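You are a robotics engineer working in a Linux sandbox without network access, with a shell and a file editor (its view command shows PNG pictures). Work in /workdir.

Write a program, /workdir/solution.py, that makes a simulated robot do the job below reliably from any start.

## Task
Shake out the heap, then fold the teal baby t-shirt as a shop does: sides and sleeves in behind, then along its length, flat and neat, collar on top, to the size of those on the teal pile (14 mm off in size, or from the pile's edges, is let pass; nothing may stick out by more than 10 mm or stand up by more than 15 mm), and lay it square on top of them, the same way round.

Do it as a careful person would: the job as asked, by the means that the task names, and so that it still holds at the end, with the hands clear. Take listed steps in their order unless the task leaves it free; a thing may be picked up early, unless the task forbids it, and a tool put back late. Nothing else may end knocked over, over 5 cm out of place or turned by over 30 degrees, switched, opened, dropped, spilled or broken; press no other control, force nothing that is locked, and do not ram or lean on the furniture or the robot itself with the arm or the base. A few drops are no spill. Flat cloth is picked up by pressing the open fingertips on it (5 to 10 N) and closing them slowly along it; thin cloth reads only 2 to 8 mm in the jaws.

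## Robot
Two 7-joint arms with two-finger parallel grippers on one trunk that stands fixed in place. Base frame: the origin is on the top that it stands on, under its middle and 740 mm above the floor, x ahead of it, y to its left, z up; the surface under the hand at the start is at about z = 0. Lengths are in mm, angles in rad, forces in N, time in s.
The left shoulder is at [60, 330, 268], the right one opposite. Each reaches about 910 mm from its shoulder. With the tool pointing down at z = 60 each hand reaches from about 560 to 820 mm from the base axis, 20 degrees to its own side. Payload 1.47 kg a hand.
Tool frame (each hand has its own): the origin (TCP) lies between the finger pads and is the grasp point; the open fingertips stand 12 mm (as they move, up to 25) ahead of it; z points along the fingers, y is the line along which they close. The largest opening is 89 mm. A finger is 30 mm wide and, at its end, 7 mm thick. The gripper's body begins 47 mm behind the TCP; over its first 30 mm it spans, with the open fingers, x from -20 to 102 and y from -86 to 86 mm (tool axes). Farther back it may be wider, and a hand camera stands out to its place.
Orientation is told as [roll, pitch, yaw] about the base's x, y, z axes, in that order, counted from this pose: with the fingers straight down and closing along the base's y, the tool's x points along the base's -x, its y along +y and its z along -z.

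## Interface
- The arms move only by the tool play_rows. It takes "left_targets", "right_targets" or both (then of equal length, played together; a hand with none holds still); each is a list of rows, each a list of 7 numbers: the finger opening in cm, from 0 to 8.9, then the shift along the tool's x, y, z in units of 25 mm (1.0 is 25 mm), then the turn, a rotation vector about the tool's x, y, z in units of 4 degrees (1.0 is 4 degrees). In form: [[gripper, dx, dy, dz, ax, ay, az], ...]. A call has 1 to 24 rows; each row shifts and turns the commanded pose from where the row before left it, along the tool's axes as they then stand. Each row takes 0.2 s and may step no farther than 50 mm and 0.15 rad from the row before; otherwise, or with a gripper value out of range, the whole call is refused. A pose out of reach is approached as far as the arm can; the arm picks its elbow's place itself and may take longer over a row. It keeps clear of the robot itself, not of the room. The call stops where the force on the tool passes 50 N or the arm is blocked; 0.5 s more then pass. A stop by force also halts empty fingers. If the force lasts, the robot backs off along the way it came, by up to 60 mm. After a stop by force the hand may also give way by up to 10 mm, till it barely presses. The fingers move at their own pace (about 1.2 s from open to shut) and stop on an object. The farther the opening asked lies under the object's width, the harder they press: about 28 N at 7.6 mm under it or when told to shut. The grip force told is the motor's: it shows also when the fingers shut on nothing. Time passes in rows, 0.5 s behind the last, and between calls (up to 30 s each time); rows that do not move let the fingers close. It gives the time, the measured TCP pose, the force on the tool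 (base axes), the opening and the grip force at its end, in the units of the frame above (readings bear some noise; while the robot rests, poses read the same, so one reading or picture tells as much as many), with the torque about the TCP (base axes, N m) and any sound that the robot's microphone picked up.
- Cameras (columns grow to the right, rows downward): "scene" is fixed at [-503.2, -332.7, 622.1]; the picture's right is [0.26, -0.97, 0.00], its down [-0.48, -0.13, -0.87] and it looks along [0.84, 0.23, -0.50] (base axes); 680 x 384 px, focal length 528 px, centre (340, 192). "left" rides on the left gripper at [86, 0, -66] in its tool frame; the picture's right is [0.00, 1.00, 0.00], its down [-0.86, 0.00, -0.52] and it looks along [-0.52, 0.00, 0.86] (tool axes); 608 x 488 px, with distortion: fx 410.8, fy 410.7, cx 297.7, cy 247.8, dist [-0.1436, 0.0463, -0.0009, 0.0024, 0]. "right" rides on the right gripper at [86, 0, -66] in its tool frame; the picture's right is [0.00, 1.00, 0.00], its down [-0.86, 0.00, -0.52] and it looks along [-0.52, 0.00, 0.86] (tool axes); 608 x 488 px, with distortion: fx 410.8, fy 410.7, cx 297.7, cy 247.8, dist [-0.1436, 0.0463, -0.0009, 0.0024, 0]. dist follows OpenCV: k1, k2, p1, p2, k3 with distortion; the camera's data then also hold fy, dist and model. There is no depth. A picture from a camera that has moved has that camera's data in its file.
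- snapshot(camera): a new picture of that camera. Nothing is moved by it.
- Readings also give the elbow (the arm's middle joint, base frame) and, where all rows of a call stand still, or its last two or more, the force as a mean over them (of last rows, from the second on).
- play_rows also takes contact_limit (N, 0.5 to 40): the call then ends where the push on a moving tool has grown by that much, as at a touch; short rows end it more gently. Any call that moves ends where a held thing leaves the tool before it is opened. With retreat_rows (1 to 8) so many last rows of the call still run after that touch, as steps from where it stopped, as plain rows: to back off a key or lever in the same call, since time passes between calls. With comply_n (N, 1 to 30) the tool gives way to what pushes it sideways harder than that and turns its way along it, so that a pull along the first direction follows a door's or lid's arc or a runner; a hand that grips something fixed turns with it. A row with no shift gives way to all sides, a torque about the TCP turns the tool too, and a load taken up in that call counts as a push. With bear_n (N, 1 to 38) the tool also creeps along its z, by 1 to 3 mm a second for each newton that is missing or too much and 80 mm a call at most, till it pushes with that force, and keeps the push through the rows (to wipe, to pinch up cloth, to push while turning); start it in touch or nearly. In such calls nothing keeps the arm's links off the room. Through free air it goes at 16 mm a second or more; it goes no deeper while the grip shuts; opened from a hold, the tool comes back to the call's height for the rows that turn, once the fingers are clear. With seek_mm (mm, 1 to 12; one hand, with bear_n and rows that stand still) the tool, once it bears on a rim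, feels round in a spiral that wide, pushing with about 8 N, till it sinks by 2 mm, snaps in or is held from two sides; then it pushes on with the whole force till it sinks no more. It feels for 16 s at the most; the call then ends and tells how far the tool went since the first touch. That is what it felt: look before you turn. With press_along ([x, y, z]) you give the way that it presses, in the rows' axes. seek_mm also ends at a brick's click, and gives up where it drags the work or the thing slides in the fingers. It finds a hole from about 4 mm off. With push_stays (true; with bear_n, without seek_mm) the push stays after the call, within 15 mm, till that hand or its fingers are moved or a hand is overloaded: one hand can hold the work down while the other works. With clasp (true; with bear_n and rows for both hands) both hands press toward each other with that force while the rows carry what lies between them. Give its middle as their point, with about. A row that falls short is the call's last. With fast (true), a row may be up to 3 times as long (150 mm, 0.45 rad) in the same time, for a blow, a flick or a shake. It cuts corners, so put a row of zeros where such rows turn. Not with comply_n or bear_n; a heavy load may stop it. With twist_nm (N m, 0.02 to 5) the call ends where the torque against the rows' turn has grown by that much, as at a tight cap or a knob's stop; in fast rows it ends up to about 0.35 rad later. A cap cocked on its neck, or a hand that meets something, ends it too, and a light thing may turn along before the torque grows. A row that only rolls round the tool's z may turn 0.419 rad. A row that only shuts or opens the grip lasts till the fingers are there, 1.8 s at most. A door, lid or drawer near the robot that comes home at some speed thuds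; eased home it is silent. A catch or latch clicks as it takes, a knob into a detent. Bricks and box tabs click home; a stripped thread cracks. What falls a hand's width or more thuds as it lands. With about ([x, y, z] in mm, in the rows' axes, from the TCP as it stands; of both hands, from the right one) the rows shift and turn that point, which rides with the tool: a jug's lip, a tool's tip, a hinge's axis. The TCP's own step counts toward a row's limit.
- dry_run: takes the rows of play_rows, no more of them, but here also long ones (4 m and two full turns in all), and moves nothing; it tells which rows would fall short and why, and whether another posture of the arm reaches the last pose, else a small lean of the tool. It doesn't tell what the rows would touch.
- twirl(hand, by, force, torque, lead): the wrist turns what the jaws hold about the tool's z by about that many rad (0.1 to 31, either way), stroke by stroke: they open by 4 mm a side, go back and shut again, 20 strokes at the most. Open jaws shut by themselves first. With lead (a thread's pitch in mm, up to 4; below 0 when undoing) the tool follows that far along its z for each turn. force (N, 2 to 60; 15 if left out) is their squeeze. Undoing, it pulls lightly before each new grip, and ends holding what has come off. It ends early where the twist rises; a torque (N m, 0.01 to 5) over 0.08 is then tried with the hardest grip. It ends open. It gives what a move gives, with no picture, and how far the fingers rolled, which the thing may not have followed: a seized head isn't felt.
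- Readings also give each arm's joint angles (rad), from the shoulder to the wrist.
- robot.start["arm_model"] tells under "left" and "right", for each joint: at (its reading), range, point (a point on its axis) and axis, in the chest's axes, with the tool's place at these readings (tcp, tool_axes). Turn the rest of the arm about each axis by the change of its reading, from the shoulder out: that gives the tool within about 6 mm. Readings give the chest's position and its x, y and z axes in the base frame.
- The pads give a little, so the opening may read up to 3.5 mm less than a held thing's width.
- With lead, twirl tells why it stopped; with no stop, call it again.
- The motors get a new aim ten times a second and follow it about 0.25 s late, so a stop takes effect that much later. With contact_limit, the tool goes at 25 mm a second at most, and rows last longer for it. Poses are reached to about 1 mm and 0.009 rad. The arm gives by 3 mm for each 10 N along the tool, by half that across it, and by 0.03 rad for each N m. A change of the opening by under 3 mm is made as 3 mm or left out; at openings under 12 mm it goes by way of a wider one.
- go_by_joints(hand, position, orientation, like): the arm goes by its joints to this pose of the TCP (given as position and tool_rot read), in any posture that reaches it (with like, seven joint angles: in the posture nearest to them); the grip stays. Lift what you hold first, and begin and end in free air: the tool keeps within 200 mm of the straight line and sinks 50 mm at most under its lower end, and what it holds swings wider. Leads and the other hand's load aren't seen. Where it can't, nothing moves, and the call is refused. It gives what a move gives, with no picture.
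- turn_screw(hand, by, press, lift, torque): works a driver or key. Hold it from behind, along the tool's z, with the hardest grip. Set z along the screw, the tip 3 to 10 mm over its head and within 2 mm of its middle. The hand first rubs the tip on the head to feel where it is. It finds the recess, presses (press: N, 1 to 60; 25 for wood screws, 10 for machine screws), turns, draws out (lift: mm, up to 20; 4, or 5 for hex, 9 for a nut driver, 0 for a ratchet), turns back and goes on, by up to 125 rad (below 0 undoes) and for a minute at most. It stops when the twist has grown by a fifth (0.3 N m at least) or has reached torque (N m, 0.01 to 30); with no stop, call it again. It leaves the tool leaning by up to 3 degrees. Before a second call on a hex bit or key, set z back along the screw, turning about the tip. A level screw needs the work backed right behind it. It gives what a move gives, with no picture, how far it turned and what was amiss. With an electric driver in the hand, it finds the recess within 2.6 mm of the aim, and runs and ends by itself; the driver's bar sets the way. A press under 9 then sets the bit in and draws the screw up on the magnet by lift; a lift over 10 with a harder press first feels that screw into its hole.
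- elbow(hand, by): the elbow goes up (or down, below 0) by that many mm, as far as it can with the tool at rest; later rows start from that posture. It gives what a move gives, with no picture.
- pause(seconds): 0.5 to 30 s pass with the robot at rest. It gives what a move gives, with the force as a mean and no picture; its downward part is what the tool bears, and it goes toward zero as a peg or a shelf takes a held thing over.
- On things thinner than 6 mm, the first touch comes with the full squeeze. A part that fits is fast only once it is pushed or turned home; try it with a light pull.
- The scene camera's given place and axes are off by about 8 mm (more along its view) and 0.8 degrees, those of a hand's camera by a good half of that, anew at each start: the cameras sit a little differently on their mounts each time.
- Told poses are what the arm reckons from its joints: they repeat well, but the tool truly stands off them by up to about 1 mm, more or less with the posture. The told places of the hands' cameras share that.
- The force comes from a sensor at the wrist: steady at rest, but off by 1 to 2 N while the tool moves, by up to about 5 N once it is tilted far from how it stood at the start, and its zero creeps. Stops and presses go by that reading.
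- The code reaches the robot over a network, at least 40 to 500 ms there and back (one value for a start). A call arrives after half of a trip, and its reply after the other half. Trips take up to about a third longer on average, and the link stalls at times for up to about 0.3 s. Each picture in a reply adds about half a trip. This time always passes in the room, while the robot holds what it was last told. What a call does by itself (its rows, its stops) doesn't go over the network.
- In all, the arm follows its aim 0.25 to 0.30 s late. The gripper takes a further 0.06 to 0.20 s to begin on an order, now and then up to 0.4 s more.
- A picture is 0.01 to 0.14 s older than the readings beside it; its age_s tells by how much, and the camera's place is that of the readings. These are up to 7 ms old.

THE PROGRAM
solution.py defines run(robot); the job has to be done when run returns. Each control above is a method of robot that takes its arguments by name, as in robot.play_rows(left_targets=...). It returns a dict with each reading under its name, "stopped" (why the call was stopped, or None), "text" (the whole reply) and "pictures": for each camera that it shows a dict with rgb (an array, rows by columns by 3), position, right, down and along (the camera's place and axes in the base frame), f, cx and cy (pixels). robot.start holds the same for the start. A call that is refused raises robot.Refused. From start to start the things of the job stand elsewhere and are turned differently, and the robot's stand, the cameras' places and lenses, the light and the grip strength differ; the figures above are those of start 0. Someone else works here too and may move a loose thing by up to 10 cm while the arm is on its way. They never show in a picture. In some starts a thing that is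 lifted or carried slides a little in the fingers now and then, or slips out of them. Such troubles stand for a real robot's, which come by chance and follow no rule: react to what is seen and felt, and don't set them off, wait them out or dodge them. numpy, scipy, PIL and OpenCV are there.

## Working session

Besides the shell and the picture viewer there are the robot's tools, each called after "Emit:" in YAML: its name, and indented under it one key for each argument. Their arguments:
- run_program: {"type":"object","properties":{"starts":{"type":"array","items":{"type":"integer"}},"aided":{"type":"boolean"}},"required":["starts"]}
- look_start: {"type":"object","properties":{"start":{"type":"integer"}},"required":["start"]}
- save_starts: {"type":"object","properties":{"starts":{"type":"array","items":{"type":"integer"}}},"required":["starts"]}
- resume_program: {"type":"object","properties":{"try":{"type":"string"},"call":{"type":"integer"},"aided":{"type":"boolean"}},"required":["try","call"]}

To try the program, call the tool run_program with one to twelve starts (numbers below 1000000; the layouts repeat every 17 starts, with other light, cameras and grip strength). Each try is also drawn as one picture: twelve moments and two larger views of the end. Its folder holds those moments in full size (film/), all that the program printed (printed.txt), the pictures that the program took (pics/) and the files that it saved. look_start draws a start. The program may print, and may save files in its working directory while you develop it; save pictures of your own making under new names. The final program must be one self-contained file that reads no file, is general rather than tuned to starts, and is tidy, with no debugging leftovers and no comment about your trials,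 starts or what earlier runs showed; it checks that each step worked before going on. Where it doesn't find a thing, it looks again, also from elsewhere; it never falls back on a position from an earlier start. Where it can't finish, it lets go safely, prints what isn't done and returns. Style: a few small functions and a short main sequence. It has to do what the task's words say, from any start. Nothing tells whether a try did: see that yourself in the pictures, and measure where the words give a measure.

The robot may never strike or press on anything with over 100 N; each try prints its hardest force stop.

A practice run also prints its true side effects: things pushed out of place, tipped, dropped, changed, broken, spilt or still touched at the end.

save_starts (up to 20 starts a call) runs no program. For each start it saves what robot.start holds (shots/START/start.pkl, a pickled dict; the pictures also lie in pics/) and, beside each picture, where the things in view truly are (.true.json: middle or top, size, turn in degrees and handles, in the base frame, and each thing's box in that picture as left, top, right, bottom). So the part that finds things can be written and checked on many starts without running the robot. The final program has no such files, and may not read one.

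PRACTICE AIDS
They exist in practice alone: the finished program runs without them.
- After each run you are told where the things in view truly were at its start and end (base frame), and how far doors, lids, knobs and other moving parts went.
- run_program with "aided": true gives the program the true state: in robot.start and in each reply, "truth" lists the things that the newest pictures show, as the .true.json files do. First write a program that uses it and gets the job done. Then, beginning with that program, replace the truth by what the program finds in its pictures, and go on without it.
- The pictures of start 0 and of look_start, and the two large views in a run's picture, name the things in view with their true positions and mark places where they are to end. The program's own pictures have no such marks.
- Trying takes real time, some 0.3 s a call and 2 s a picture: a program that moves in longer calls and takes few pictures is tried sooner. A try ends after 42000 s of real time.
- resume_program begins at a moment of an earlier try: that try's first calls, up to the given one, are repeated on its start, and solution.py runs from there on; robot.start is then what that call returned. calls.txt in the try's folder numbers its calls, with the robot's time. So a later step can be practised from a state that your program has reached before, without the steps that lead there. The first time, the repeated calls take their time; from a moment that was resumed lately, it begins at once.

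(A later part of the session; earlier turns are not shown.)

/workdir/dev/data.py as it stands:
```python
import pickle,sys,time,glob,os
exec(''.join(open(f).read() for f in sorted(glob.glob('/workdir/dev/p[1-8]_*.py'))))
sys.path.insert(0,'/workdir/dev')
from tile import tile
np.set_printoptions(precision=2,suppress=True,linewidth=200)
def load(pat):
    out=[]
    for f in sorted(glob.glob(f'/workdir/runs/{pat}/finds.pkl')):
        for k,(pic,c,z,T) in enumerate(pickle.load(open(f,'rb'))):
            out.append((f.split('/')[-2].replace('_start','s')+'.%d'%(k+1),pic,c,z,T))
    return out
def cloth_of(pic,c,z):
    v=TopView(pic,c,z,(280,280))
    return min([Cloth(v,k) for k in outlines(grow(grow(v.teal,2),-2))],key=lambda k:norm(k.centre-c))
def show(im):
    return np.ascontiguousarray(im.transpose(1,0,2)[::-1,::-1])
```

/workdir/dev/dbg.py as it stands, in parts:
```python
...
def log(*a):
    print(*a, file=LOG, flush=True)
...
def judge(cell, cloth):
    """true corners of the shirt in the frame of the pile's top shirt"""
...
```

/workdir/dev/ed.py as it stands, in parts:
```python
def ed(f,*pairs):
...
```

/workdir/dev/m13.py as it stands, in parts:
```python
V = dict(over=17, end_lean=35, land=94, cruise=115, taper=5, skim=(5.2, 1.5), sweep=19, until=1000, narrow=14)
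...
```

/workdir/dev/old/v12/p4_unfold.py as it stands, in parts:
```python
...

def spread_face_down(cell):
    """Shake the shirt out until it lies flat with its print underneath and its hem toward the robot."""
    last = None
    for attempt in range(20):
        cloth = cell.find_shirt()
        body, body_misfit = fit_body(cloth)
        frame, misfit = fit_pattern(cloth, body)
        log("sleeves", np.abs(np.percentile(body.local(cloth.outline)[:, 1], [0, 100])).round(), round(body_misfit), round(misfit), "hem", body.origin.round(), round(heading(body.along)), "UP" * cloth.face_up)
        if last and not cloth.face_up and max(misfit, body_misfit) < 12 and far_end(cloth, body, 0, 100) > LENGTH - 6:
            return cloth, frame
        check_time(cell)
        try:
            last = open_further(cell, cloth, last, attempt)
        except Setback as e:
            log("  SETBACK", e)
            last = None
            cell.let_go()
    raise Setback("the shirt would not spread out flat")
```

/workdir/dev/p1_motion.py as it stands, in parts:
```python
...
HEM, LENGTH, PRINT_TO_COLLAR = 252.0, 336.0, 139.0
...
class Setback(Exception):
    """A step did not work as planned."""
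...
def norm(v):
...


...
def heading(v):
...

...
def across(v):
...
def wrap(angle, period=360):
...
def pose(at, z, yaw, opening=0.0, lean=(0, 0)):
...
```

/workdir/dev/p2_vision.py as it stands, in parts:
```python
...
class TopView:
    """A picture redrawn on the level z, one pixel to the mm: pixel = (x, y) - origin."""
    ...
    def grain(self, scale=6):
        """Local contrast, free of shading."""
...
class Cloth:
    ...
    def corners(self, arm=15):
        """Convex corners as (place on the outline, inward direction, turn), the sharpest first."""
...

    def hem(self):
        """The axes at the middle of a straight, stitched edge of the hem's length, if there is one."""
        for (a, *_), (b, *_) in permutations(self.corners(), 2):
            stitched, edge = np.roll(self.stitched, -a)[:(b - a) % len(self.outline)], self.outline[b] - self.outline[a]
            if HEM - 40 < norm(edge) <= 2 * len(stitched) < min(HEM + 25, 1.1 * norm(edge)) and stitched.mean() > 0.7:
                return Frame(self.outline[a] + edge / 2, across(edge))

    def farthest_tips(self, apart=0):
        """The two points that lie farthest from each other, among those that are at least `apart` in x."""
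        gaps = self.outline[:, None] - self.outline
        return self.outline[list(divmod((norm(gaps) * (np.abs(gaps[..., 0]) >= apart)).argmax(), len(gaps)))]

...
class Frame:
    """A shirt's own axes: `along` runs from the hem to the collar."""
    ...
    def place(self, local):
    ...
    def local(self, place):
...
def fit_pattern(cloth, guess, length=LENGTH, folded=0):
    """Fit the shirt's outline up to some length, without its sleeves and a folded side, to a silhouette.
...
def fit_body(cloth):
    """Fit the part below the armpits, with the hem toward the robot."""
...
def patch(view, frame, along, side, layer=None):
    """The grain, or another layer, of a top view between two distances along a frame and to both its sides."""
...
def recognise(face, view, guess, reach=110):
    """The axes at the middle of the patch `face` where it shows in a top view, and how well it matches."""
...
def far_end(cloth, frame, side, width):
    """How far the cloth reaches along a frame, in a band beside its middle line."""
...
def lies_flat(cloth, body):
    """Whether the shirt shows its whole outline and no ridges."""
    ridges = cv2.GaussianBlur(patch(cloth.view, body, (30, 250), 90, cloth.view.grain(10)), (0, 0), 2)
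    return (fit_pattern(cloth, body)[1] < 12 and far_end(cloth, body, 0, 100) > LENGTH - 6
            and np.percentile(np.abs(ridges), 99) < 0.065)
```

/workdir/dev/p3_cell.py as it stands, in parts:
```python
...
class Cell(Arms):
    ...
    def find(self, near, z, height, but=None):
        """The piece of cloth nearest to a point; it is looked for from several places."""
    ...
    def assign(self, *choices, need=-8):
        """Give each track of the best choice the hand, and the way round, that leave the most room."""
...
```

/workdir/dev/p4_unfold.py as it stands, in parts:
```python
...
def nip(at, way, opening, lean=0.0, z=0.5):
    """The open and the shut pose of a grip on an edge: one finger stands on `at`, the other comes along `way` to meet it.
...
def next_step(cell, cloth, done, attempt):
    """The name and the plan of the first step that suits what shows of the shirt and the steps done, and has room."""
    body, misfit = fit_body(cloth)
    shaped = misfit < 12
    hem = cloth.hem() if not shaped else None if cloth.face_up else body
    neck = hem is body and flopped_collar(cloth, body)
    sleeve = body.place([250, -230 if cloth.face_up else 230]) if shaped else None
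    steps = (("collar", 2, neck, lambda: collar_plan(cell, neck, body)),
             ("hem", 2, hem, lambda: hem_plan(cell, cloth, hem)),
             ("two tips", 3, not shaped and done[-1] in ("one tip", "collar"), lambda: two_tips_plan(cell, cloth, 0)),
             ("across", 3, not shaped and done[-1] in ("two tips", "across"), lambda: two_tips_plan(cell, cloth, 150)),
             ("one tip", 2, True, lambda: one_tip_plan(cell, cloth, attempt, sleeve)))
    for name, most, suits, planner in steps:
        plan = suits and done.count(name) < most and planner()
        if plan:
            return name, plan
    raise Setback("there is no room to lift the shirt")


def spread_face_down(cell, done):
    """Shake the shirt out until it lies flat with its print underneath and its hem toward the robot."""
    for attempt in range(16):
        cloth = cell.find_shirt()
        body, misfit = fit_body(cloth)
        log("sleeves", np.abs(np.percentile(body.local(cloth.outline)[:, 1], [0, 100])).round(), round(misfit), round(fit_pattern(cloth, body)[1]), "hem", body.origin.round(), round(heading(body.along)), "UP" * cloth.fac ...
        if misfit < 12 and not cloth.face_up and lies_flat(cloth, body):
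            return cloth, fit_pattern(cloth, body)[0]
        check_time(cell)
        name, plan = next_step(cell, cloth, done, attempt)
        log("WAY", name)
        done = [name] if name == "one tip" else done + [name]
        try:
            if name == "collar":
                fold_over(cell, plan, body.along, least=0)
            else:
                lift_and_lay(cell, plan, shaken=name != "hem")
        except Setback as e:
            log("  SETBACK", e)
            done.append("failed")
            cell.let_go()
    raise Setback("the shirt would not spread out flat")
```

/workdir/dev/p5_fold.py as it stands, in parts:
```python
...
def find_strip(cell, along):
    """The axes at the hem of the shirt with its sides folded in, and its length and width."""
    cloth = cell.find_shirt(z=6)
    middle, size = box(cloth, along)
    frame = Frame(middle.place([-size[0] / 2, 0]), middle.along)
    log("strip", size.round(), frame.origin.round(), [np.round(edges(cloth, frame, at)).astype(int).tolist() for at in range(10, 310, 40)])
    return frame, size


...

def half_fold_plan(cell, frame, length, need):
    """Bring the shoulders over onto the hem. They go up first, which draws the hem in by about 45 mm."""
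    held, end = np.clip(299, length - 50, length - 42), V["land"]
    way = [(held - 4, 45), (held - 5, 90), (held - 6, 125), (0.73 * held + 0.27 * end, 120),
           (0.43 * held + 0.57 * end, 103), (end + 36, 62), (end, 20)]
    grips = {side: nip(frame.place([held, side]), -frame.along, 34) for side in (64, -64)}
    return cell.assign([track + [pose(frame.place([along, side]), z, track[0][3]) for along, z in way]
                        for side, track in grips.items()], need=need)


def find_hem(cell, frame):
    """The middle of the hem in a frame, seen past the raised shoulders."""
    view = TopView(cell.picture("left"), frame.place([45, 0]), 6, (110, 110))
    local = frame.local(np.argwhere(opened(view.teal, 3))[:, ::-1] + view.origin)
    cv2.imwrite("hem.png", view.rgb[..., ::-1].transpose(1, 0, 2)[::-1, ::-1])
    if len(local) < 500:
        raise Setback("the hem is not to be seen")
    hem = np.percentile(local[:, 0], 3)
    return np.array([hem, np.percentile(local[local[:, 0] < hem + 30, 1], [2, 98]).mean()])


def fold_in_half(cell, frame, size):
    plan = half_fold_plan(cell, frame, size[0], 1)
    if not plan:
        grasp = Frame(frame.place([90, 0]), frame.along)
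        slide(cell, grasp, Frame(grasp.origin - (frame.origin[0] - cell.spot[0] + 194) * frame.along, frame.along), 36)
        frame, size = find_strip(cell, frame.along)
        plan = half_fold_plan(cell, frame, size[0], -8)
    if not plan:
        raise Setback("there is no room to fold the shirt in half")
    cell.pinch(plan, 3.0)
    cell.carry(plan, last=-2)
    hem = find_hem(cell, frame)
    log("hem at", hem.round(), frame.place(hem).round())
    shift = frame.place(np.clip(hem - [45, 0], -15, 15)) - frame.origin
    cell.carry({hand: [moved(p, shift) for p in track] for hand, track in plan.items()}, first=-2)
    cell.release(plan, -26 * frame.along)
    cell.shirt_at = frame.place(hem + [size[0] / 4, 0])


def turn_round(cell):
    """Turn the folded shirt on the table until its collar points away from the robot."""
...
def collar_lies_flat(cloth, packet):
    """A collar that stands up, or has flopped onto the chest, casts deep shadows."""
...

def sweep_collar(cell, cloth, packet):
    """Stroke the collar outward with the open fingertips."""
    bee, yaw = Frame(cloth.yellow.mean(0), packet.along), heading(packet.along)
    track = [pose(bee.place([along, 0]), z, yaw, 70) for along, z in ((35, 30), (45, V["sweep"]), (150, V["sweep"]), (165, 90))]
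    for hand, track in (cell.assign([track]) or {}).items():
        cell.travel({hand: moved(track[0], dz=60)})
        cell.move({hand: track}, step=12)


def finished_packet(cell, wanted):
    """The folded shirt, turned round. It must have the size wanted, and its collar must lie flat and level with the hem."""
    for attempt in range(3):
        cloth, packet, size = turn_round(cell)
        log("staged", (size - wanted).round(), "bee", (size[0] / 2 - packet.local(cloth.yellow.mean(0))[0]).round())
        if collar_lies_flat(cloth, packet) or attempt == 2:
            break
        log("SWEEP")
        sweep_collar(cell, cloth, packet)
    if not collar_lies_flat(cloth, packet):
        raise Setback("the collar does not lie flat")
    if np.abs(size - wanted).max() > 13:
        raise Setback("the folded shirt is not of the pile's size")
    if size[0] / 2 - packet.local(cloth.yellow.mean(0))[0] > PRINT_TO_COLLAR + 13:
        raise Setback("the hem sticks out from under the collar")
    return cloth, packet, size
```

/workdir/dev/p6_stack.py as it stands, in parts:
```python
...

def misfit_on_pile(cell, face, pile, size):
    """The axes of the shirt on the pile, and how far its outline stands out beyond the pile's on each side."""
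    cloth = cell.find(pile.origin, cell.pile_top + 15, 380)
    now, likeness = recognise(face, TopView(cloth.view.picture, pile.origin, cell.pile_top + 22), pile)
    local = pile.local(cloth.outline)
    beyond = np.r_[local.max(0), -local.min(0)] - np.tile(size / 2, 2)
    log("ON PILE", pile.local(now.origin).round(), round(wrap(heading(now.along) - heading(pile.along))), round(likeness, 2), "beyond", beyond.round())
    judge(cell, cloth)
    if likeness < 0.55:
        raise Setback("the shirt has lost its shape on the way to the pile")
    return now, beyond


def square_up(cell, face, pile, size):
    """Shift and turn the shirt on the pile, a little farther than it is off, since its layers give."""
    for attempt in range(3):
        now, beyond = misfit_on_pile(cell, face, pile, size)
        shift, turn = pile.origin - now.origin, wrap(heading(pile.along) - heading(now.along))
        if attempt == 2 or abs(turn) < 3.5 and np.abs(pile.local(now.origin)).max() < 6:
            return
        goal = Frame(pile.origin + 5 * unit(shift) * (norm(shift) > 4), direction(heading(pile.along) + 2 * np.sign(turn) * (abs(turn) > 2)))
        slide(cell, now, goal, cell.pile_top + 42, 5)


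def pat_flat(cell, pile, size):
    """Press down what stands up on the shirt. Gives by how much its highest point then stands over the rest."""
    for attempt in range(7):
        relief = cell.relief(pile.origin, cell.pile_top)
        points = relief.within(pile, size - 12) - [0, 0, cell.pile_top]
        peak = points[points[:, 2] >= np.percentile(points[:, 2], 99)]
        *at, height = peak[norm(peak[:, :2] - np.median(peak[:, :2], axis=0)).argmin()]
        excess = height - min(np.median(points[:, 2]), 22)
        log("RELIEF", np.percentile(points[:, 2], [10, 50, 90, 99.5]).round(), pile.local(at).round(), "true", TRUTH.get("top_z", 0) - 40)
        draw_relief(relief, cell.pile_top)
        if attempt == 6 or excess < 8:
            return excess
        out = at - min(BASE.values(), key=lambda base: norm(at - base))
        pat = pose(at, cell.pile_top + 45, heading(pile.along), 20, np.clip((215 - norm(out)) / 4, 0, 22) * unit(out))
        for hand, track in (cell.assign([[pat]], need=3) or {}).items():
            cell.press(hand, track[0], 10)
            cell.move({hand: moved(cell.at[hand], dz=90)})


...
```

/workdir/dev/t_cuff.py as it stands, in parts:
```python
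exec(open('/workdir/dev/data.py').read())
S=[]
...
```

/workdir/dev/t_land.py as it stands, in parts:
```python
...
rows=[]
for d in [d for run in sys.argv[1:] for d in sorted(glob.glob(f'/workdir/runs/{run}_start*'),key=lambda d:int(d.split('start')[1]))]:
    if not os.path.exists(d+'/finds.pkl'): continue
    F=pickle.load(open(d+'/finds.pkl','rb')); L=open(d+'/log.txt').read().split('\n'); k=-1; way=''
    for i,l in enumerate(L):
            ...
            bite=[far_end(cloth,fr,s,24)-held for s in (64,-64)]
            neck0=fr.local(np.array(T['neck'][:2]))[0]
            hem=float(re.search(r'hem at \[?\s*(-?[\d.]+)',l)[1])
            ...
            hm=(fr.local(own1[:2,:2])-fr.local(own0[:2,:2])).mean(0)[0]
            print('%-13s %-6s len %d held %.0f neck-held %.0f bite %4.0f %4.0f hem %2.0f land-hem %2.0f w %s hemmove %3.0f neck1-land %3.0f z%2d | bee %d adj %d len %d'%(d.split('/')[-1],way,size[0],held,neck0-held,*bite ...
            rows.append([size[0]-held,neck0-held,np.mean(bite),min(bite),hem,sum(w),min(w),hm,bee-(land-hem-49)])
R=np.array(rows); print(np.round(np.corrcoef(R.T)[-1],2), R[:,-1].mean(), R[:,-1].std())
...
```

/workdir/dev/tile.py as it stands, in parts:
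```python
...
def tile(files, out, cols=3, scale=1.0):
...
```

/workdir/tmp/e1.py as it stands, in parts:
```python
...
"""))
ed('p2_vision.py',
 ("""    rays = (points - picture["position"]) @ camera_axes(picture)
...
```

View /workdir/tmp/t.png

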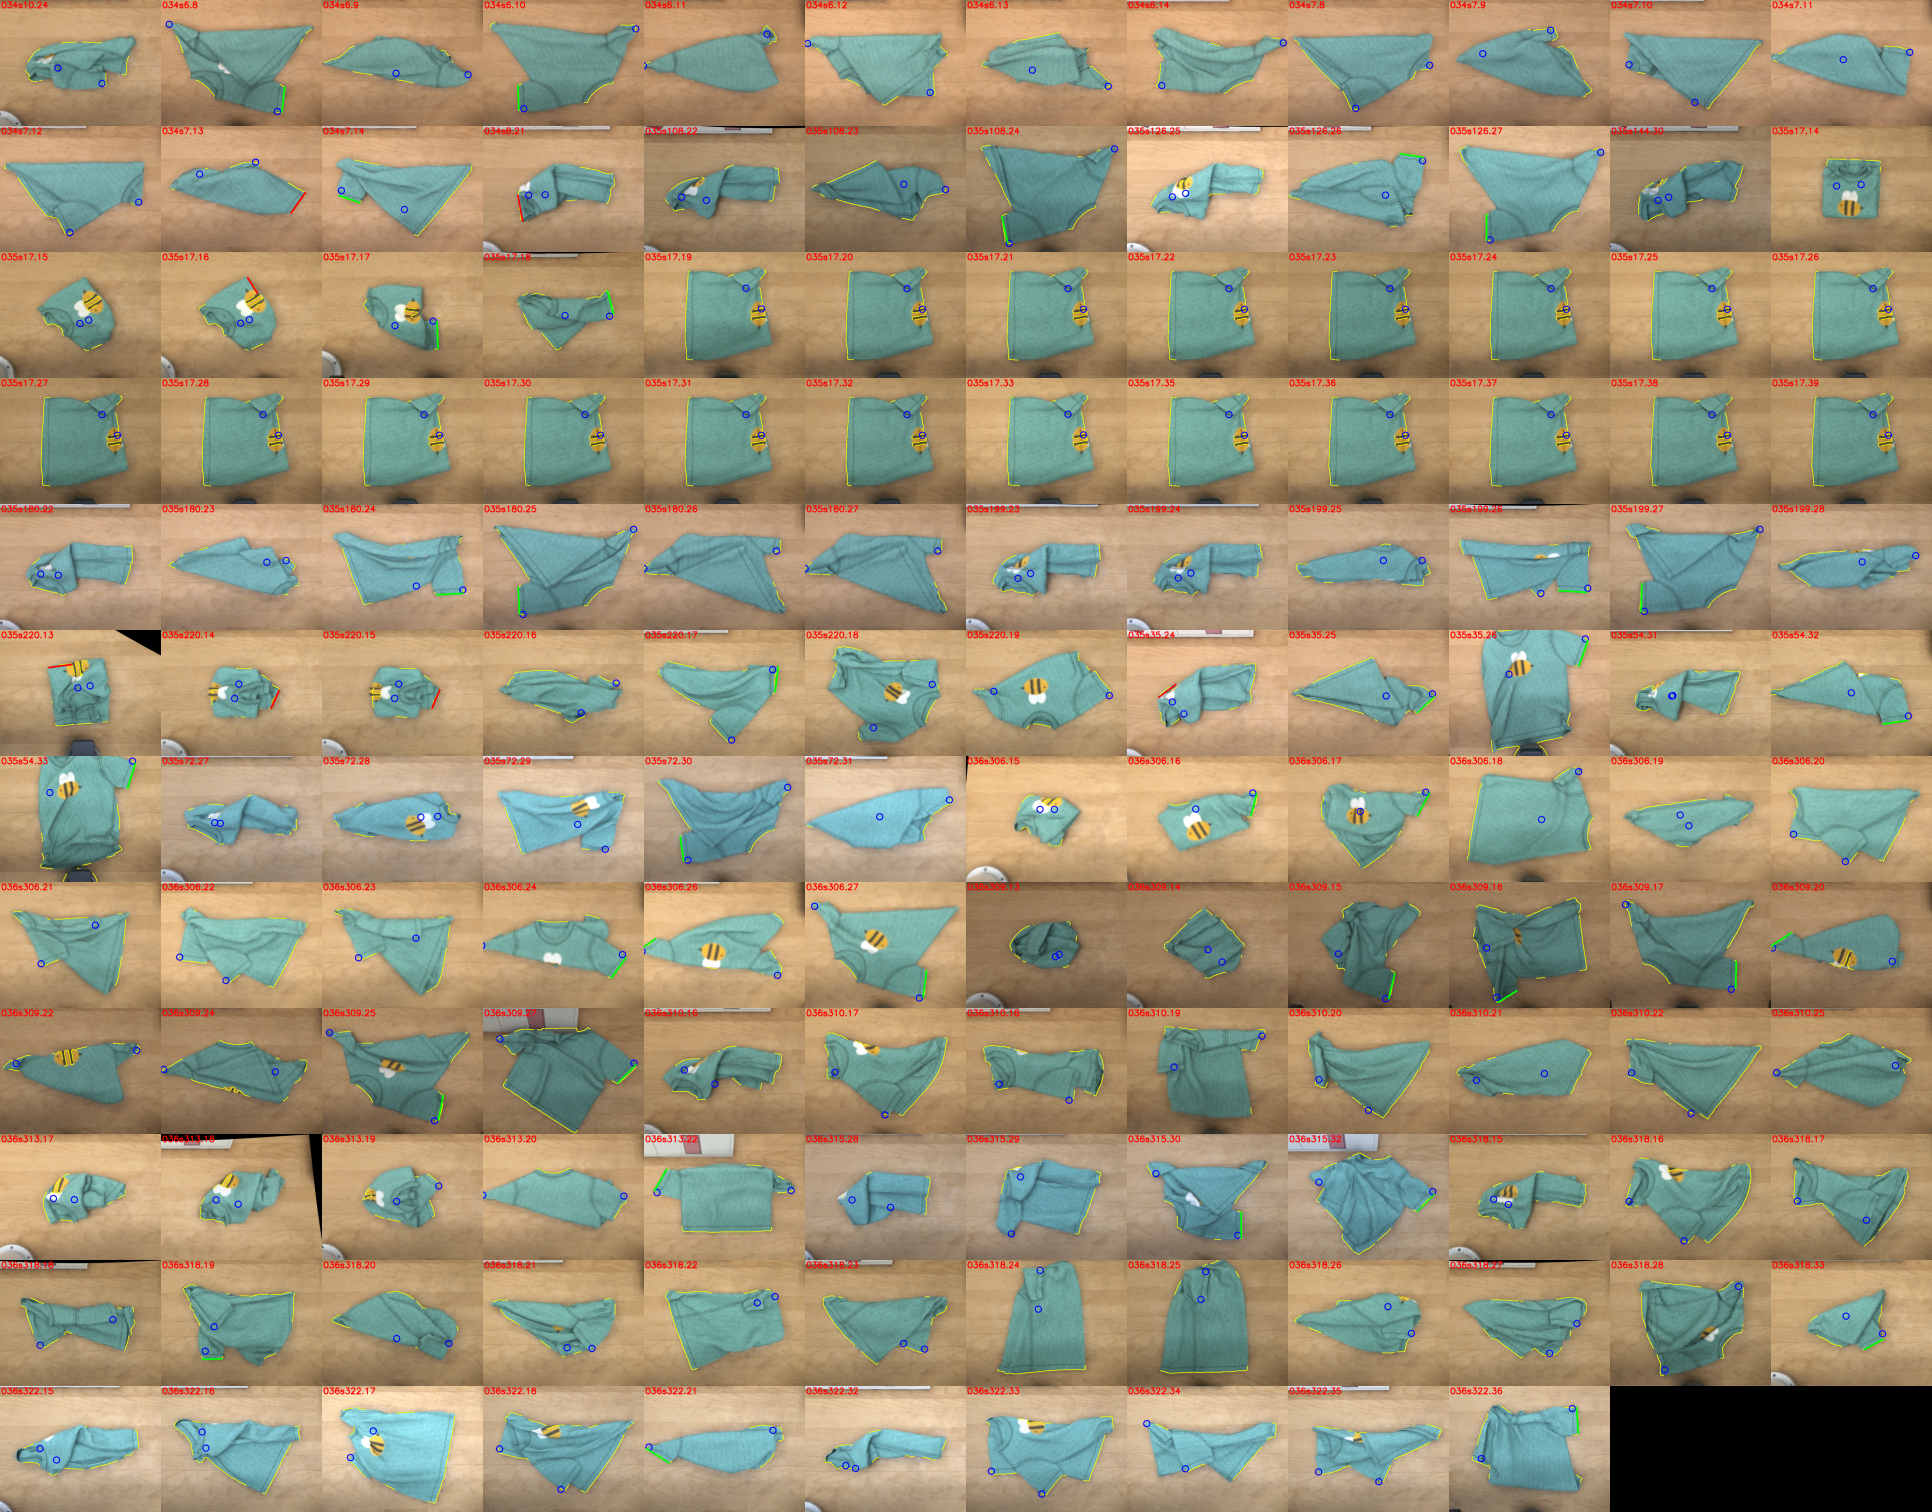

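```bash
cd /workdir/dev; cat > t_sh.py <<'EOF'
exec(open('/workdir/dev/data.py').read())
import re
ims=[]
for d in [d for run in sys.argv[1:] for d in sorted(glob.glob(f'/workdir/runs/{run}_start*'),key=lambda d:int(d.split('start')[1]))]:
    if not os.path.exists(d+'/finds.pkl'): continue
    F=pickle.load(open(d+'/finds.pkl','rb')); L=open(d+'/log.txt').read().split('\n'); k=-1; way=''
    for i,l in enumerate(L):
        if l.startswith('WAY'): way=l[4:]
        if l.startswith('find'):
            c=np.array(l.split('[')[1].split(']')[0].split(),float)
            k=next(j for j in range(k+1,len(F)) if norm(F[j][1]-c)<1)
        if l.startswith('FLAT'):
            pic,c,z,T=F[k]; cl=cloth_of(pic,c,z); body,_=fit_body(cl); fr,mis=fit_pattern(cl,body)
            e=np.array([far_end(cl,fr,s,20) for s in (100,80,62,40,0,-40,-62,-80,-100)])
            st=next((m for m in L[i:] if m.startswith(('staged','ROUND'))),'')
            print('%-13s %-6s'%(d.split('/')[-1],way),e.round().astype(int),'mis %.1f'%mis,st[:45])
            S=1.0; v=cl.view
            m=np.c_[-fr.side/S,-fr.along/S,fr.place([360,150])-v.origin]
            g=np.clip(128+v.grain(10)*400,0,255).astype(np.uint8)
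            im=cv2.cvtColor(cv2.warpAffine(g,m,(300,130),flags=cv2.WARP_INVERSE_MAP|cv2.INTER_LINEAR),cv2.COLOR_GRAY2BGR)
            cv2.putText(im,d.split('/')[-1].replace('start','')+way,(3,12),0,0.45,(255,0,0),1); ims.append(im)
ims.append(cv2.resize(cv2.imread('/workdir/runs/036_start315/hem.png')[60:190],(300,130)))
tile(ims,'/workdir/tmp/t.png',5,1.2)
EOF
python3 t_sh.py 035 036
```

```text
035_start17   collar [308 316 326 337 327 338 325 319 312] mis 6.2 staged [-12.  -4.] collar 0.58 bee 137.0
035_start35   hem    [307 319 326 339 332 330 332 328 318] mis 9.4 staged [-2. -7.] collar 0.76 bee 150.0
035_start54   hem    [304 315 324 337 330 336 328 320 311] mis 9.4 staged [-11.  10.] collar 0.82 bee 140.0
035_start72   hem    [311 320 328 338 329 337 332 323 313] mis 7.4 staged [-4. -2.] collar 0.83 bee 148.0
035_start108  collar [289 311 334 338 332 340 329 323 316] mis 10.0 staged [-4. -4.] collar 0.78 bee 149.0
035_start126  hem    [313 324 331 338 333 330 325 320 311] mis 7.8 staged [-1. -6.] collar 0.79 bee 147.0
035_start144  collar [312 321 334 338 332 339 325 316 307] mis 6.6 staged [-4.  7.] collar 0.77 bee 144.0
035_start180  collar [313 320 328 341 341 339 326 318 307] mis 7.7 staged [-8. -0.] collar 0.81 bee 141.0
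035_start199  collar [311 323 329 339 326 334 322 314 307] mis 5.7 staged [-8.  4.] collar 0.81 bee 137.0
035_start220  collar [314 321 330 342 333 341 327 319 311] mis 7.3 ROUND SETBACK the print is not to be seen
035_start220  hem    [314 321 328 339 332 341 332 324 314] mis 8.6 
036_start306  collar [305 316 325 337 327 335 326 319 310] mis 4.5 staged [12.  5.] bee 164.0
036_start306  collar [312 321 327 337 323 332 325 317 312] mis 6.7 
036_start309  collar [309 323 329 340 339 335 325 318 309] mis 7.9 ROUND SETBACK there is no cloth in the jaws
036_start309  hem    [312 322 330 335 325 337 328 318 307] mis 5.6 
036_start310  hem    [315 326 336 343 331 338 329 322 314] mis 9.4 staged [ -6. -15.] bee 142.0
036_start310  hem    [316 324 333 340 330 339 331 321 313] mis 9.3 staged [-4. -9.] bee 145.0
036_start311  collar [312 320 328 343 329 335 326 319 314] mis 7.2 staged [ -7. -10.] bee 145.0
036_start313  collar [311 319 325 340 332 343 332 323 312] mis 7.9 staged [-13.  -2.] bee 135.0
036_start313  hem    [319 327 327 326 328 341 332 325 318] mis 11.5 staged [ -9. -11.] bee 138.0
036_start315  hem    [314 321 326 336 330 343 335 326 317] mis 11.2 staged [-5. -4.] bee 136.0
036_start315  hem    [315 322 329 339 332 341 333 325 315] mis 9.0 
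036_start317  hem    [317 326 335 336 334 336 328 322 314] mis 9.7 staged [ -1. -12.] bee 145.0
036_start318  collar [312 319 327 335 325 332 325 316 309] mis 6.0 staged [-10.  -9.] bee 136.0
036_start319  hem    [313 322 330 342 332 343 335 326 317] mis 10.1 staged [-14.  -5.] bee 134.0
036_start320  hem    [315 326 335 342 332 327 321 318 315] mis 9.7 staged [  0. -10.] bee 146.0
036_start321  collar [306 316 327 336 329 341 328 320 311] mis 7.8 staged [-2. -5.] bee 151.0
036_start322  collar [313 319 330 341 330 336 325 316 309] mis 6.4 staged [ 6. -2.] bee 161.0
036_start322  hem    [315 324 332 341 330 332 322 319 313] mis 9.7 staged [ 3. -4.] bee 156.0
```

View /workdir/tmp/t.png

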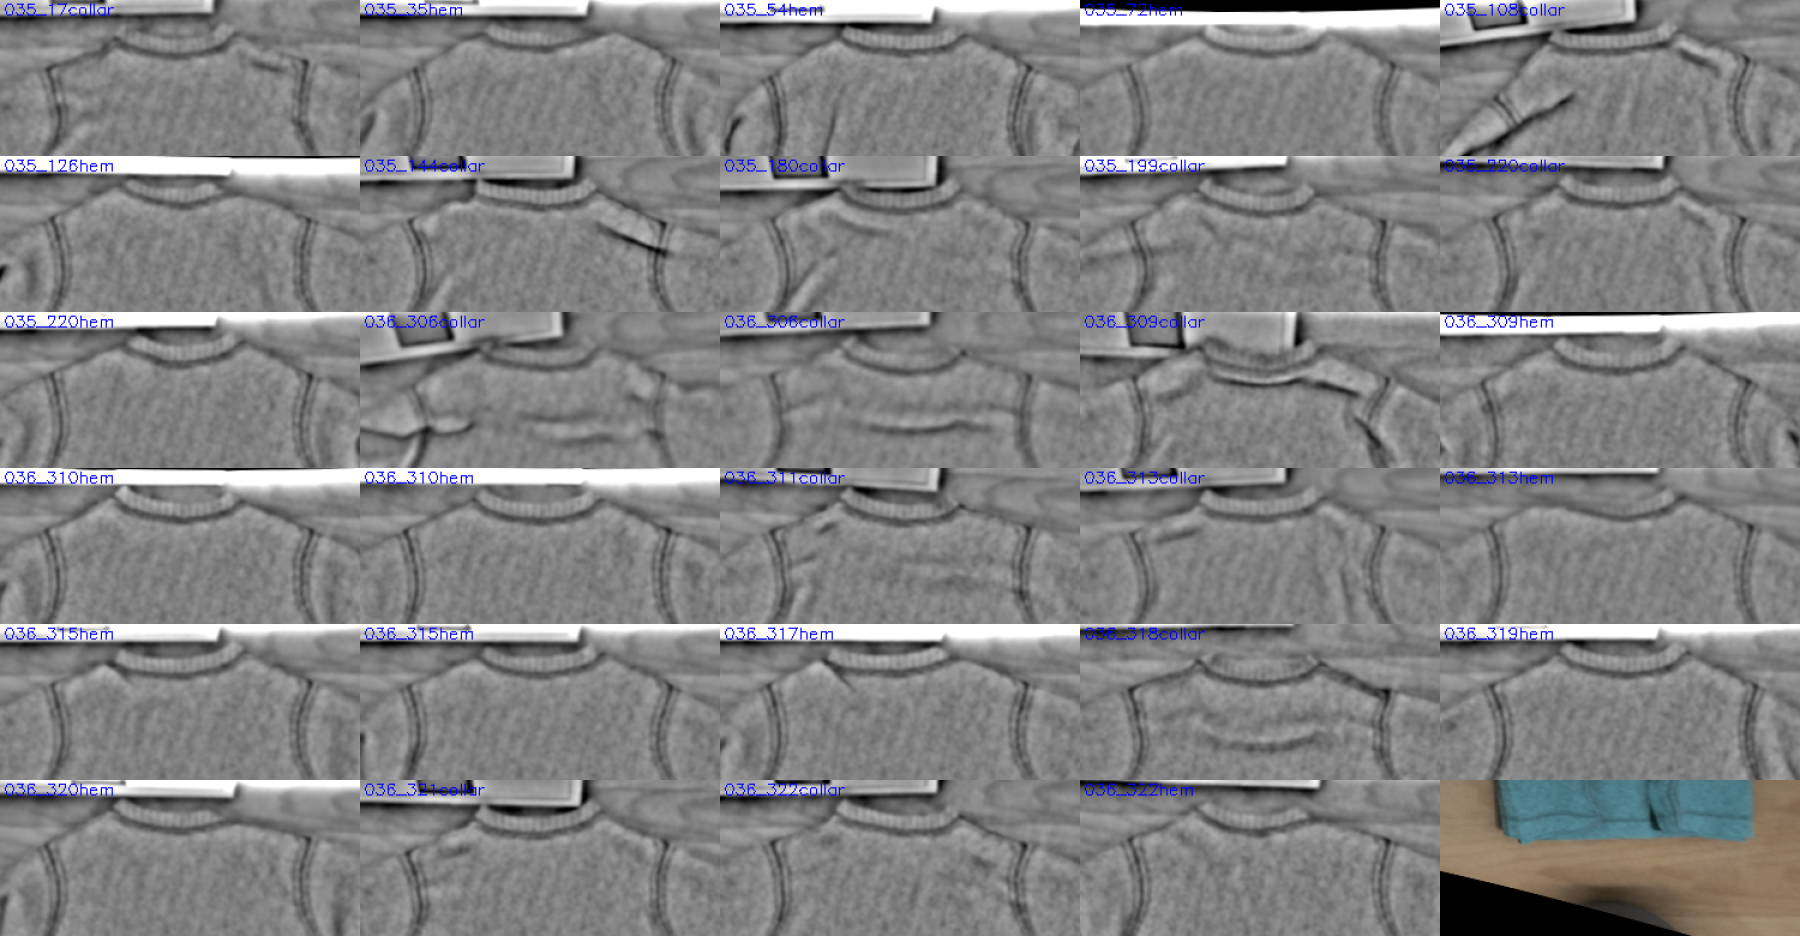

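```bash
cd /workdir/dev; python3 - <<'EOF'
import re
s=open('t_sh.py').read()
s=s.replace("print('%-13s %-6s'%(d.split('/')[-1],way),e.round().astype(int),'mis %.1f'%mis,st[:45])",
"""G=cl.view.grain(10); r=lambda a,w,q: np.percentile(np.abs(cv2.GaussianBlur(patch(cl.view,fr,a,w,G),(0,0),2)),q)
            print('%-13s %-6s'%(d.split('/')[-1],way),'%.3f %.3f %.3f %.3f'%(r((30,250),90,99),r((30,300),90,99),r((30,300),90,99.7),r((240,300),90,99)),st[:45])""")
exec(compile(s.replace('sys.argv[1:]',"['035','036']"),'x','exec'))
EOF
python3 - <<'EOF'
s=open('/workdir/dev/t_land.py').read()
s=s.replace("neck0=fr.local(np.array(T['neck'][:2]))[0]","neck0=far_end(cloth,fr,0,30)").replace('sys.argv[1:]',"['034','035','036']").replace("print('%-13s","0 and print('%-13s")
exec(s)
print(R[:,1].round()); A=np.c_[np.ones(len(R)),R[:,1]-38,np.minimum(R[:,3]-33,0)]
c=np.linalg.lstsq(A,R[:,-1],rcond=None)[0]; print(c,(R[:,-1]-A@c).std())
EOF
```

```text
035_start17   collar 0.033 0.041 0.053 0.055 staged [-12.  -4.] collar 0.58 bee 137.0
035_start35   hem    0.030 0.032 0.036 0.035 staged [-2. -7.] collar 0.76 bee 150.0
035_start54   hem    0.121 0.117 0.139 0.059 staged [-11.  10.] collar 0.82 bee 140.0
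035_start72   hem    0.029 0.030 0.034 0.033 staged [-4. -2.] collar 0.83 bee 148.0
035_start108  collar 0.039 0.077 0.138 0.146 staged [-4. -4.] collar 0.78 bee 149.0
035_start126  hem    0.032 0.037 0.043 0.044 staged [-1. -6.] collar 0.79 bee 147.0
035_start144  collar 0.034 0.063 0.118 0.129 staged [-4.  7.] collar 0.77 bee 144.0
035_start180  collar 0.045 0.053 0.076 0.076 staged [-8. -0.] collar 0.81 bee 141.0
035_start199  collar 0.034 0.043 0.054 0.057 staged [-8.  4.] collar 0.81 bee 137.0
035_start220  collar 0.035 0.042 0.053 0.057 ROUND SETBACK the print is not to be seen
035_start220  hem    0.032 0.033 0.038 0.036 
036_start306  collar 0.032 0.070 0.086 0.090 staged [12.  5.] bee 164.0
036_start306  collar 0.031 0.067 0.091 0.095 
036_start309  collar 0.041 0.073 0.126 0.140 ROUND SETBACK there is no cloth in the jaws
036_start309  hem    0.037 0.039 0.047 0.049 
036_start310  hem    0.033 0.034 0.039 0.037 staged [ -6. -15.] bee 142.0
036_start310  hem    0.033 0.034 0.040 0.037 staged [-4. -9.] bee 145.0
036_start311  collar 0.034 0.045 0.057 0.059 staged [ -7. -10.] bee 145.0
036_start313  collar 0.032 0.039 0.048 0.051 staged [-13.  -2.] bee 135.0
036_start313  hem    0.031 0.031 0.036 0.033 staged [ -9. -11.] bee 138.0
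036_start315  hem    0.031 0.033 0.039 0.039 staged [-5. -4.] bee 136.0
036_start315  hem    0.033 0.033 0.037 0.037 
036_start317  hem    0.034 0.035 0.040 0.038 staged [ -1. -12.] bee 145.0
036_start318  collar 0.035 0.058 0.077 0.081 staged [-10.  -9.] bee 136.0
036_start319  hem    0.032 0.032 0.037 0.033 staged [-14.  -5.] bee 134.0
036_start320  hem    0.032 0.034 0.041 0.043 staged [  0. -10.] bee 146.0
036_start321  collar 0.033 0.037 0.048 0.051 staged [-2. -5.] bee 151.0
036_start322  collar 0.035 0.042 0.053 0.056 staged [ 6. -2.] bee 161.0
036_start322  hem    0.033 0.034 0.038 0.038 staged [ 3. -4.] bee 156.0
[-0.25 -0.29 -0.34 -0.56 -0.31 -0.34 -0.1  -0.42  1.  ] 144.22191875251383 7.465287273684001
[36. 37. 35. 34. 35. 39. 37. 35. 37. 39. 38. 35. 38. 40. 36. 35. 34. 39. 39. 36. 38. 35. 39. 39. 34. 38. 40. 38. 34. 35.]
[140.96   0.11  -2.15] 5.961575700357583
```

```bash
cd /workdir/dev; mkdir -p old/v13; cp p[1-8]_*.py dbg.py m13.py old/v13/; cat > /tmp/e2.py <<'EOF'
import sys; sys.path.insert(0,'/workdir/dev')
from ed import ed
ed('p2_vision.py',
 ('patch(cloth.view, body, (30, 250), 90,','patch(cloth.view, body, (30, 300), 90,'),('99) < 0.065','99) < 0.06'),
 (('    def hem(self):','    def farthest_tips'), '''    def stitched_edge(self, shortest, longest):
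        """The axes at the middle of a straight, stitched edge of some length, if there is one."""
        for (a, *_), (b, *_) in permutations(self.corners(), 2):
            stitched, edge = np.roll(self.stitched, -a)[:(b - a) % len(self.outline)], self.outline[b] - self.outline[a]
            if shortest < norm(edge) <= 2 * len(stitched) < min(longest, 1.1 * norm(edge)) and stitched.mean() > 0.65:
                return Frame(self.outline[a] + edge / 2, across(edge))

'''))
ed('p4_unfold.py',
 ('hem = cloth.hem() if not shaped','hem = cloth.stitched_edge(HEM - 40, HEM + 25) if not shaped'),
 ('''    sleeve = body.place([250, -230 if cloth.face_up else 230]) if shaped else None
''','''    cuff = cloth.stitched_edge(50, 95) if len(done) > 1 else None
    sleeve = body.place([250, -230 if cloth.face_up else 230]) if shaped else cuff and cuff.origin + 0.2 * (cuff.origin - cloth.centre)
'''),
 ('def spread_face_down(cell, done):','def spread_face_down(cell):'),
 ('''hem toward the robot."""
    for attempt in range(16):''','''hem toward the robot."""
    done = ["nothing"]
    for attempt in range(16):'''))
ed('p5_fold.py',
 ('''    """The axes at the hem of the shirt with its sides folded in, and its length and width."""''','''    """The shirt with its sides folded in, the axes at its hem, and its length."""'''),
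 ('''range(10, 310, 40)])
    return frame, size
''','''range(10, 310, 40)])
    return cloth, frame, size[0]
'''),
 (('def half_fold_plan(','def find_hem('), '''def half_fold_plan(cell, cloth, frame, length, need):
    """Bring the shoulders over onto the hem. They go up first, which draws the hem in by about 45 mm."""
    tracks = []
    for side in (64, -64):
        inset = np.clip(length / 2 + 162 - far_end(cloth, frame, side, 24), 0, 12)
        held, end = length / 2 + 127 - inset, V["land"] + inset
        way = [(held - 4, 45), (held - 5, 90), (held - 6, 125), (0.73 * held + 0.27 * end, 120),
               (0.43 * held + 0.57 * end, 103), (end + 36, 62), (end, 20)]
        grasp = nip(frame.place([held, side]), -frame.along, 36)
        tracks.append(grasp + [pose(frame.place([along, side]), z, grasp[0][3]) for along, z in way])
    return cell.assign(tracks, need=need)


'''),
 ('def fold_in_half(cell, frame, size):\n    plan = half_fold_plan(cell, frame, size[0], 1)','def fold_in_half(cell, cloth, frame, length):\n    plan = half_fold_plan(cell, cloth, frame, length, 1)'),
 ('''        frame, size = find_strip(cell, frame.along)
        plan = half_fold_plan(cell, frame, size[0], -8)''','''        cloth, frame, length = find_strip(cell, frame.along)
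        plan = half_fold_plan(cell, cloth, frame, length, -8)'''),
 ('hem + [size[0] / 4, 0]','hem + [length / 4, 0]'),
 (('def finished_packet(',None), '''def finished_packet(cell, wanted):
    """The folded shirt, turned round. It must have the size wanted, and its collar must lie flat and level with the hem."""
    for attempt in range(3):
        cloth, packet, size = turn_round(cell)
        hem_shows = size[0] / 2 - packet.local(cloth.yellow.mean(0))[0] - PRINT_TO_COLLAR
        log("staged", (size - wanted).round(), "bee", (hem_shows + PRINT_TO_COLLAR).round())
        if collar_lies_flat(cloth, packet) and hem_shows < 13:
            if np.abs(size - wanted).max() > 13:
                raise Setback("the folded shirt is not of the pile's size")
            return cloth, packet, size
        if attempt < 2:
            log("SWEEP")
            sweep_collar(cell, cloth, packet, 17 if hem_shows > 8 else 20)
    raise Setback("the collar does not lie flat and level with the hem")
'''),
 ('def sweep_collar(cell, cloth, packet):','def sweep_collar(cell, cloth, packet, height):'),
 ('(45, V["sweep"]), (150, V["sweep"])','(45, height), (150, height)'))
ed('p6_stack.py',
 (('def misfit_on_pile(','def pat_flat('), '''def lies_square(cell, face, pile, size):
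    """Whether the shirt on the pile has kept its shape, and its face and its outline are where the pile's are."""
    cloth = cell.find(pile.origin, cell.pile_top + 15, 380)
    now, likeness = recognise(face, TopView(cloth.view.picture, pile.origin, cell.pile_top + 22), pile)
    local, turn = pile.local(cloth.outline), wrap(heading(now.along) - heading(pile.along))
    beyond = np.r_[local.max(0), -local.min(0)] - np.tile(size / 2, 2)
    log("ON PILE", pile.local(now.origin).round(), round(turn), round(likeness, 2), "beyond", beyond.round())
    judge(cell, cloth)
    return likeness > 0.55 and beyond.max() < 11.5 and np.abs(pile.local(now.origin)).max() < 12 and abs(turn) < 5.5


'''),
 (('    square_up(cell, face, pile, size)',None), '''    lies_square(cell, face, pile, size)
    if pat_flat(cell, pile, size) > 14:
        raise Setback("the shirt does not lie flat on the pile")
    if not lies_square(cell, face, pile, size):
        raise Setback("the shirt does not lie square on the pile")
'''))
EOF
python3 /tmp/e2.py; sed -e 's/^V = .*/V = dict(over=17, end_lean=35, land=97, cruise=115, taper=5, skim=(5.2, 1.5), until=1000, narrow=12)/' -e 's/spread_face_down(cell, .*/spread_face_down(cell)/' m13.py > m14.py; ./build.sh m14.py; cd ..; python3 dev/mock.py 5 036_start311:0~80; grep -v "  mv" tmp/mock/log.txt | cut -c1-200 | head -70 | tail -50
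```

```text
t 330.3000000000003 real 49
WAY two tips
find 5 [219. -14.] 69143 whole  hem None misfit 7.0
sleeves [191. 197.] 7 69 hem [ 90. -21.] 4 
  assign least 15 {'left': [264.0, 71.0, 6.0, 272.0], 'right': [265.0, -83.0, 6.0, 92.0]}
WAY collar
find 6 [268. -11.] 94477 whole  hem None misfit 5.4
sleeves [199. 204.] 5 7 hem [ 97. -22.] 4 
FLAT
  assign least 7 {'left': [356.0, -191.0, 0.0, 184.0], 'right': [148.0, -142.0, 2.0, 184.0]}
find 7 [264.  20.] 73552 whole  hem None misfit 25.2
edges [[-79, 126], [-82, 128], [-83, 128], [-83, 127], [-82, 127], [-80, 173], [-81, 199], [-82, 146]]
  assign least 3 {'left': [339.0, 184.0, 0.0, 4.0], 'right': [131.0, 100.0, 0.0, 184.0]}
find 8 [264. -13.] 49871 whole  hem None misfit 56.4
strip [350. 149.] [ 97. -24.] [[-69, 74], [-73, 75], [-74, 75], [-75, 74], [-75, 74], [-73, 74], [-76, 74], [-76, 69]]
  assign least -11 None
  assign least 21 {'right': [186.0, -18.0, 36.0, 184.0]}
find 9 [229. -16.] 50032 whole  hem None misfit 57.8
strip [348. 149.] [ 61. -28.] [[-69, 75], [-73, 76], [-74, 76], [-75, 75], [-75, 75], [-73, 74], [-76, 73], [-77, 69]]
  assign least 2 {'left': [374.0, 59.0, 0.0, 274.0], 'right': [376.0, -70.0, 0.0, 94.0]}
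hem at [40.  1.] [101. -25.]
find 10 [ 178. -545.] 27057 whole up hem None misfit 47.1
find 11 [182. -20.] 24711 whole up hem None misfit 53.5
packet [183. -20.] -178 [169. 152.]
  assign least 19 {'right': [183.0, -20.0, 42.0, 92.0]}
find 12 [241. -27.] 26505 whole up hem None misfit 52.9
packet [240. -28.] 0 [173. 155.]
staged [ -7. -10.] bee 145.0
collar 0.79
  assign least 2 {'right': [240.0, -93.0, 7.0, 180.0]}
T   piles []
T   piles []
T   piles []
find 13 [ 178. -548.] 25114 whole up hem None misfit 66.1
ON PILE [-1. -7.] 1 0.83 beyond [-6. -5. -2.  4.]
RELIEF [16. 26. 33. 39.] [ 56. -53.] true -40
  assign least 38 {'right': [204.0, -619.0, 83.0, -28.0]}
RELIEF [22. 32. 39. 42.] [-53.  45.] true -40
  assign least 33 {'right': [154.0, -481.0, 83.0, -28.0]}
RELIEF [16. 22. 30. 36.] [-67.  50.] true -40
  assign least 34 {'right': [143.0, -470.0, 83.0, 152.0]}
RELIEF [18. 27. 30. 34.] [ 52. -54.] true -40
  assign least 38 {'right': [200.0, -618.0, 83.0, -28.0]}
RELIEF [22. 30. 33. 36.] [ 60. -54.] true -40
  assign least 38 {'right': [207.0, -622.0, 83.0, -28.0]}
RELIEF [21. 28. 33. 48.] [-57.  43.] true -40
  assign least 33 {'right': [149.0, -481.0, 83.0, -28.0]}
RELIEF [16. 24. 28. 32.] [-49.  45.] true -40
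find 22 [ 178. -550.] 26254 whole up hem None misfit 53.1
ON PILE [ 4. -6.] 3 0.83 beyond [-2. -3. -5.  4.]
DONE
```

```bash
cd /workdir; ls shots/2 shots/2/pics; python3 -c "
import json,glob
for f in glob.glob('shots/2/pics/*.true.json'):
    j=json.load(open(f)); 
    for t in (j['things'] if isinstance(j,dict) else j): print(f[-20:],json.dumps(t)[:420])
"; ls -d runs/*_start2 runs/*_start19; python3 dev/tile.py 2 1 shots/2/pics/*scene.png shots/2/pics/*left.png shots/2/pics/*right.png
```

```text
shots/2:
pics
start.pkl

shots/2/pics:
000_left.json
000_left.png
000_left.true.json
000_right.json
000_right.png
000_right.true.json
000_scene.json
000_scene.png
000_scene.true.json
/000_scene.true.json {"name": "teal baby t-shirt", "centre": [83.0, 144.0, 32.0], "corners": [[3.0, 215.0, 13.0], [1.0, 83.0, 14.0], [159.0, 84.0, 6.0], [167.0, 189.0, 8.0]], "top_z": 108.0, "own_corners": [[36.0, 108.0, 2.0], [69.0, 121.0, 2.0], [166.0, 93.0, 5.0], [48.0, 217.0, 6.0]], "lies_open": 0.23, "neck": [167.0, 189.0, 8.0], "box": [306, 248, 422, 366]}
/000_scene.true.json {"name": "box leaflet", "centre": [487.0, 430.0, 133.0], "size": [420.0, 193.0, 265.0], "yaw": -90.0, "tilt": 0, "foot_top_z": [0.0, 265.0], "box": [0, 86, 212, 322]}
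/000_scene.true.json {"name": "small wicker basket", "centre": [413.0, -100.0, 35.0], "size": [190.0, 250.0, 70.0], "yaw": -90.0, "tilt": 0, "foot_top_z": [0.0, 70.0], "box": [348, 170, 423, 216]}
/000_scene.true.json {"name": "purple washcloth", "centre": [419.0, -109.0, 28.0], "corners": [[320.0, -126.0, 27.0], [484.0, -169.0, 27.0], [518.0, -52.0, 27.0], [309.0, -48.0, 27.0]], "top_z": 60.0, "own_corners": [[429.0, -101.0, 11.0], [513.0, -73.0, 19.0], [518.0, -52.0, 27.0], [309.0, -48.0, 27.0]], "lies_open": 0.25}
/000_right.true.json {"name": "teal baby t-shirt", "centre": [83.0, 144.0, 32.0], "corners": [[3.0, 215.0, 13.0], [1.0, 83.0, 14.0], [159.0, 84.0, 6.0], [167.0, 189.0, 8.0]], "top_z": 108.0, "own_corners": [[36.0, 108.0, 2.0], [69.0, 121.0, 2.0], [166.0, 93.0, 5.0], [48.0, 217.0, 6.0]], "lies_open": 0.23, "neck": [167.0, 189.0, 8.0]}
/000_right.true.json {"name": "box leaflet", "centre": [487.0, 430.0, 133.0], "size": [420.0, 193.0, 265.0], "yaw": -90.0, "tilt": 0, "foot_top_z": [0.0, 265.0], "box": [477, 40, 619, 269]}
/000_right.true.json {"name": "small wicker basket", "centre": [413.0, -100.0, 35.0], "size": [190.0, 250.0, 70.0], "yaw": -90.0, "tilt": 0, "foot_top_z": [0.0, 70.0], "box": [-19, -14, 245, 243]}
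/000_right.true.json {"name": "purple washcloth", "centre": [419.0, -109.0, 28.0], "corners": [[320.0, -126.0, 27.0], [484.0, -169.0, 27.0], [518.0, -52.0, 27.0], [309.0, -48.0, 27.0]], "top_z": 60.0, "own_corners": [[429.0, -101.0, 11.0], [513.0, -73.0, 19.0], [518.0, -52.0, 27.0], [309.0, -48.0, 27.0]], "lies_open": 0.25, "box": [18, -12, 201, 212]}
s/000_left.true.json {"name": "teal baby t-shirt", "centre": [83.0, 144.0, 32.0], "corners": [[3.0, 215.0, 13.0], [1.0, 83.0, 14.0], [159.0, 84.0, 6.0], [167.0, 189.0, 8.0]], "top_z": 108.0, "own_corners": [[36.0, 108.0, 2.0], [69.0, 121.0, 2.0], [166.0, 93.0, 5.0], [48.0, 217.0, 6.0]], "lies_open": 0.23, "neck": [167.0, 189.0, 8.0], "box": [-11, -1, 12, 13]}
s/000_left.true.json {"name": "box leaflet", "centre": [487.0, 430.0, 133.0], "size": [420.0, 193.0, 265.0], "yaw": -90.0, "tilt": 0, "foot_top_z": [0.0, 265.0], "box": [81, 257, 579, 501]}
s/000_left.true.json {"name": "small wicker basket", "centre": [413.0, -100.0, 35.0], "size": [190.0, 250.0, 70.0], "yaw": -90.0, "tilt": 0, "foot_top_z": [0.0, 70.0]}
s/000_left.true.json {"name": "purple washcloth", "centre": [419.0, -109.0, 28.0], "corners": [[320.0, -126.0, 27.0], [484.0, -169.0, 27.0], [518.0, -52.0, 27.0], [309.0, -48.0, 27.0]], "top_z": 60.0, "own_corners": [[429.0, -101.0, 11.0], [513.0, -73.0, 19.0], [518.0, -52.0, 27.0], [309.0, -48.0, 27.0]], "lies_open": 0.25}
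runs/017_start2ls: cannot access 'runs/*_start19': No such file or directory
```

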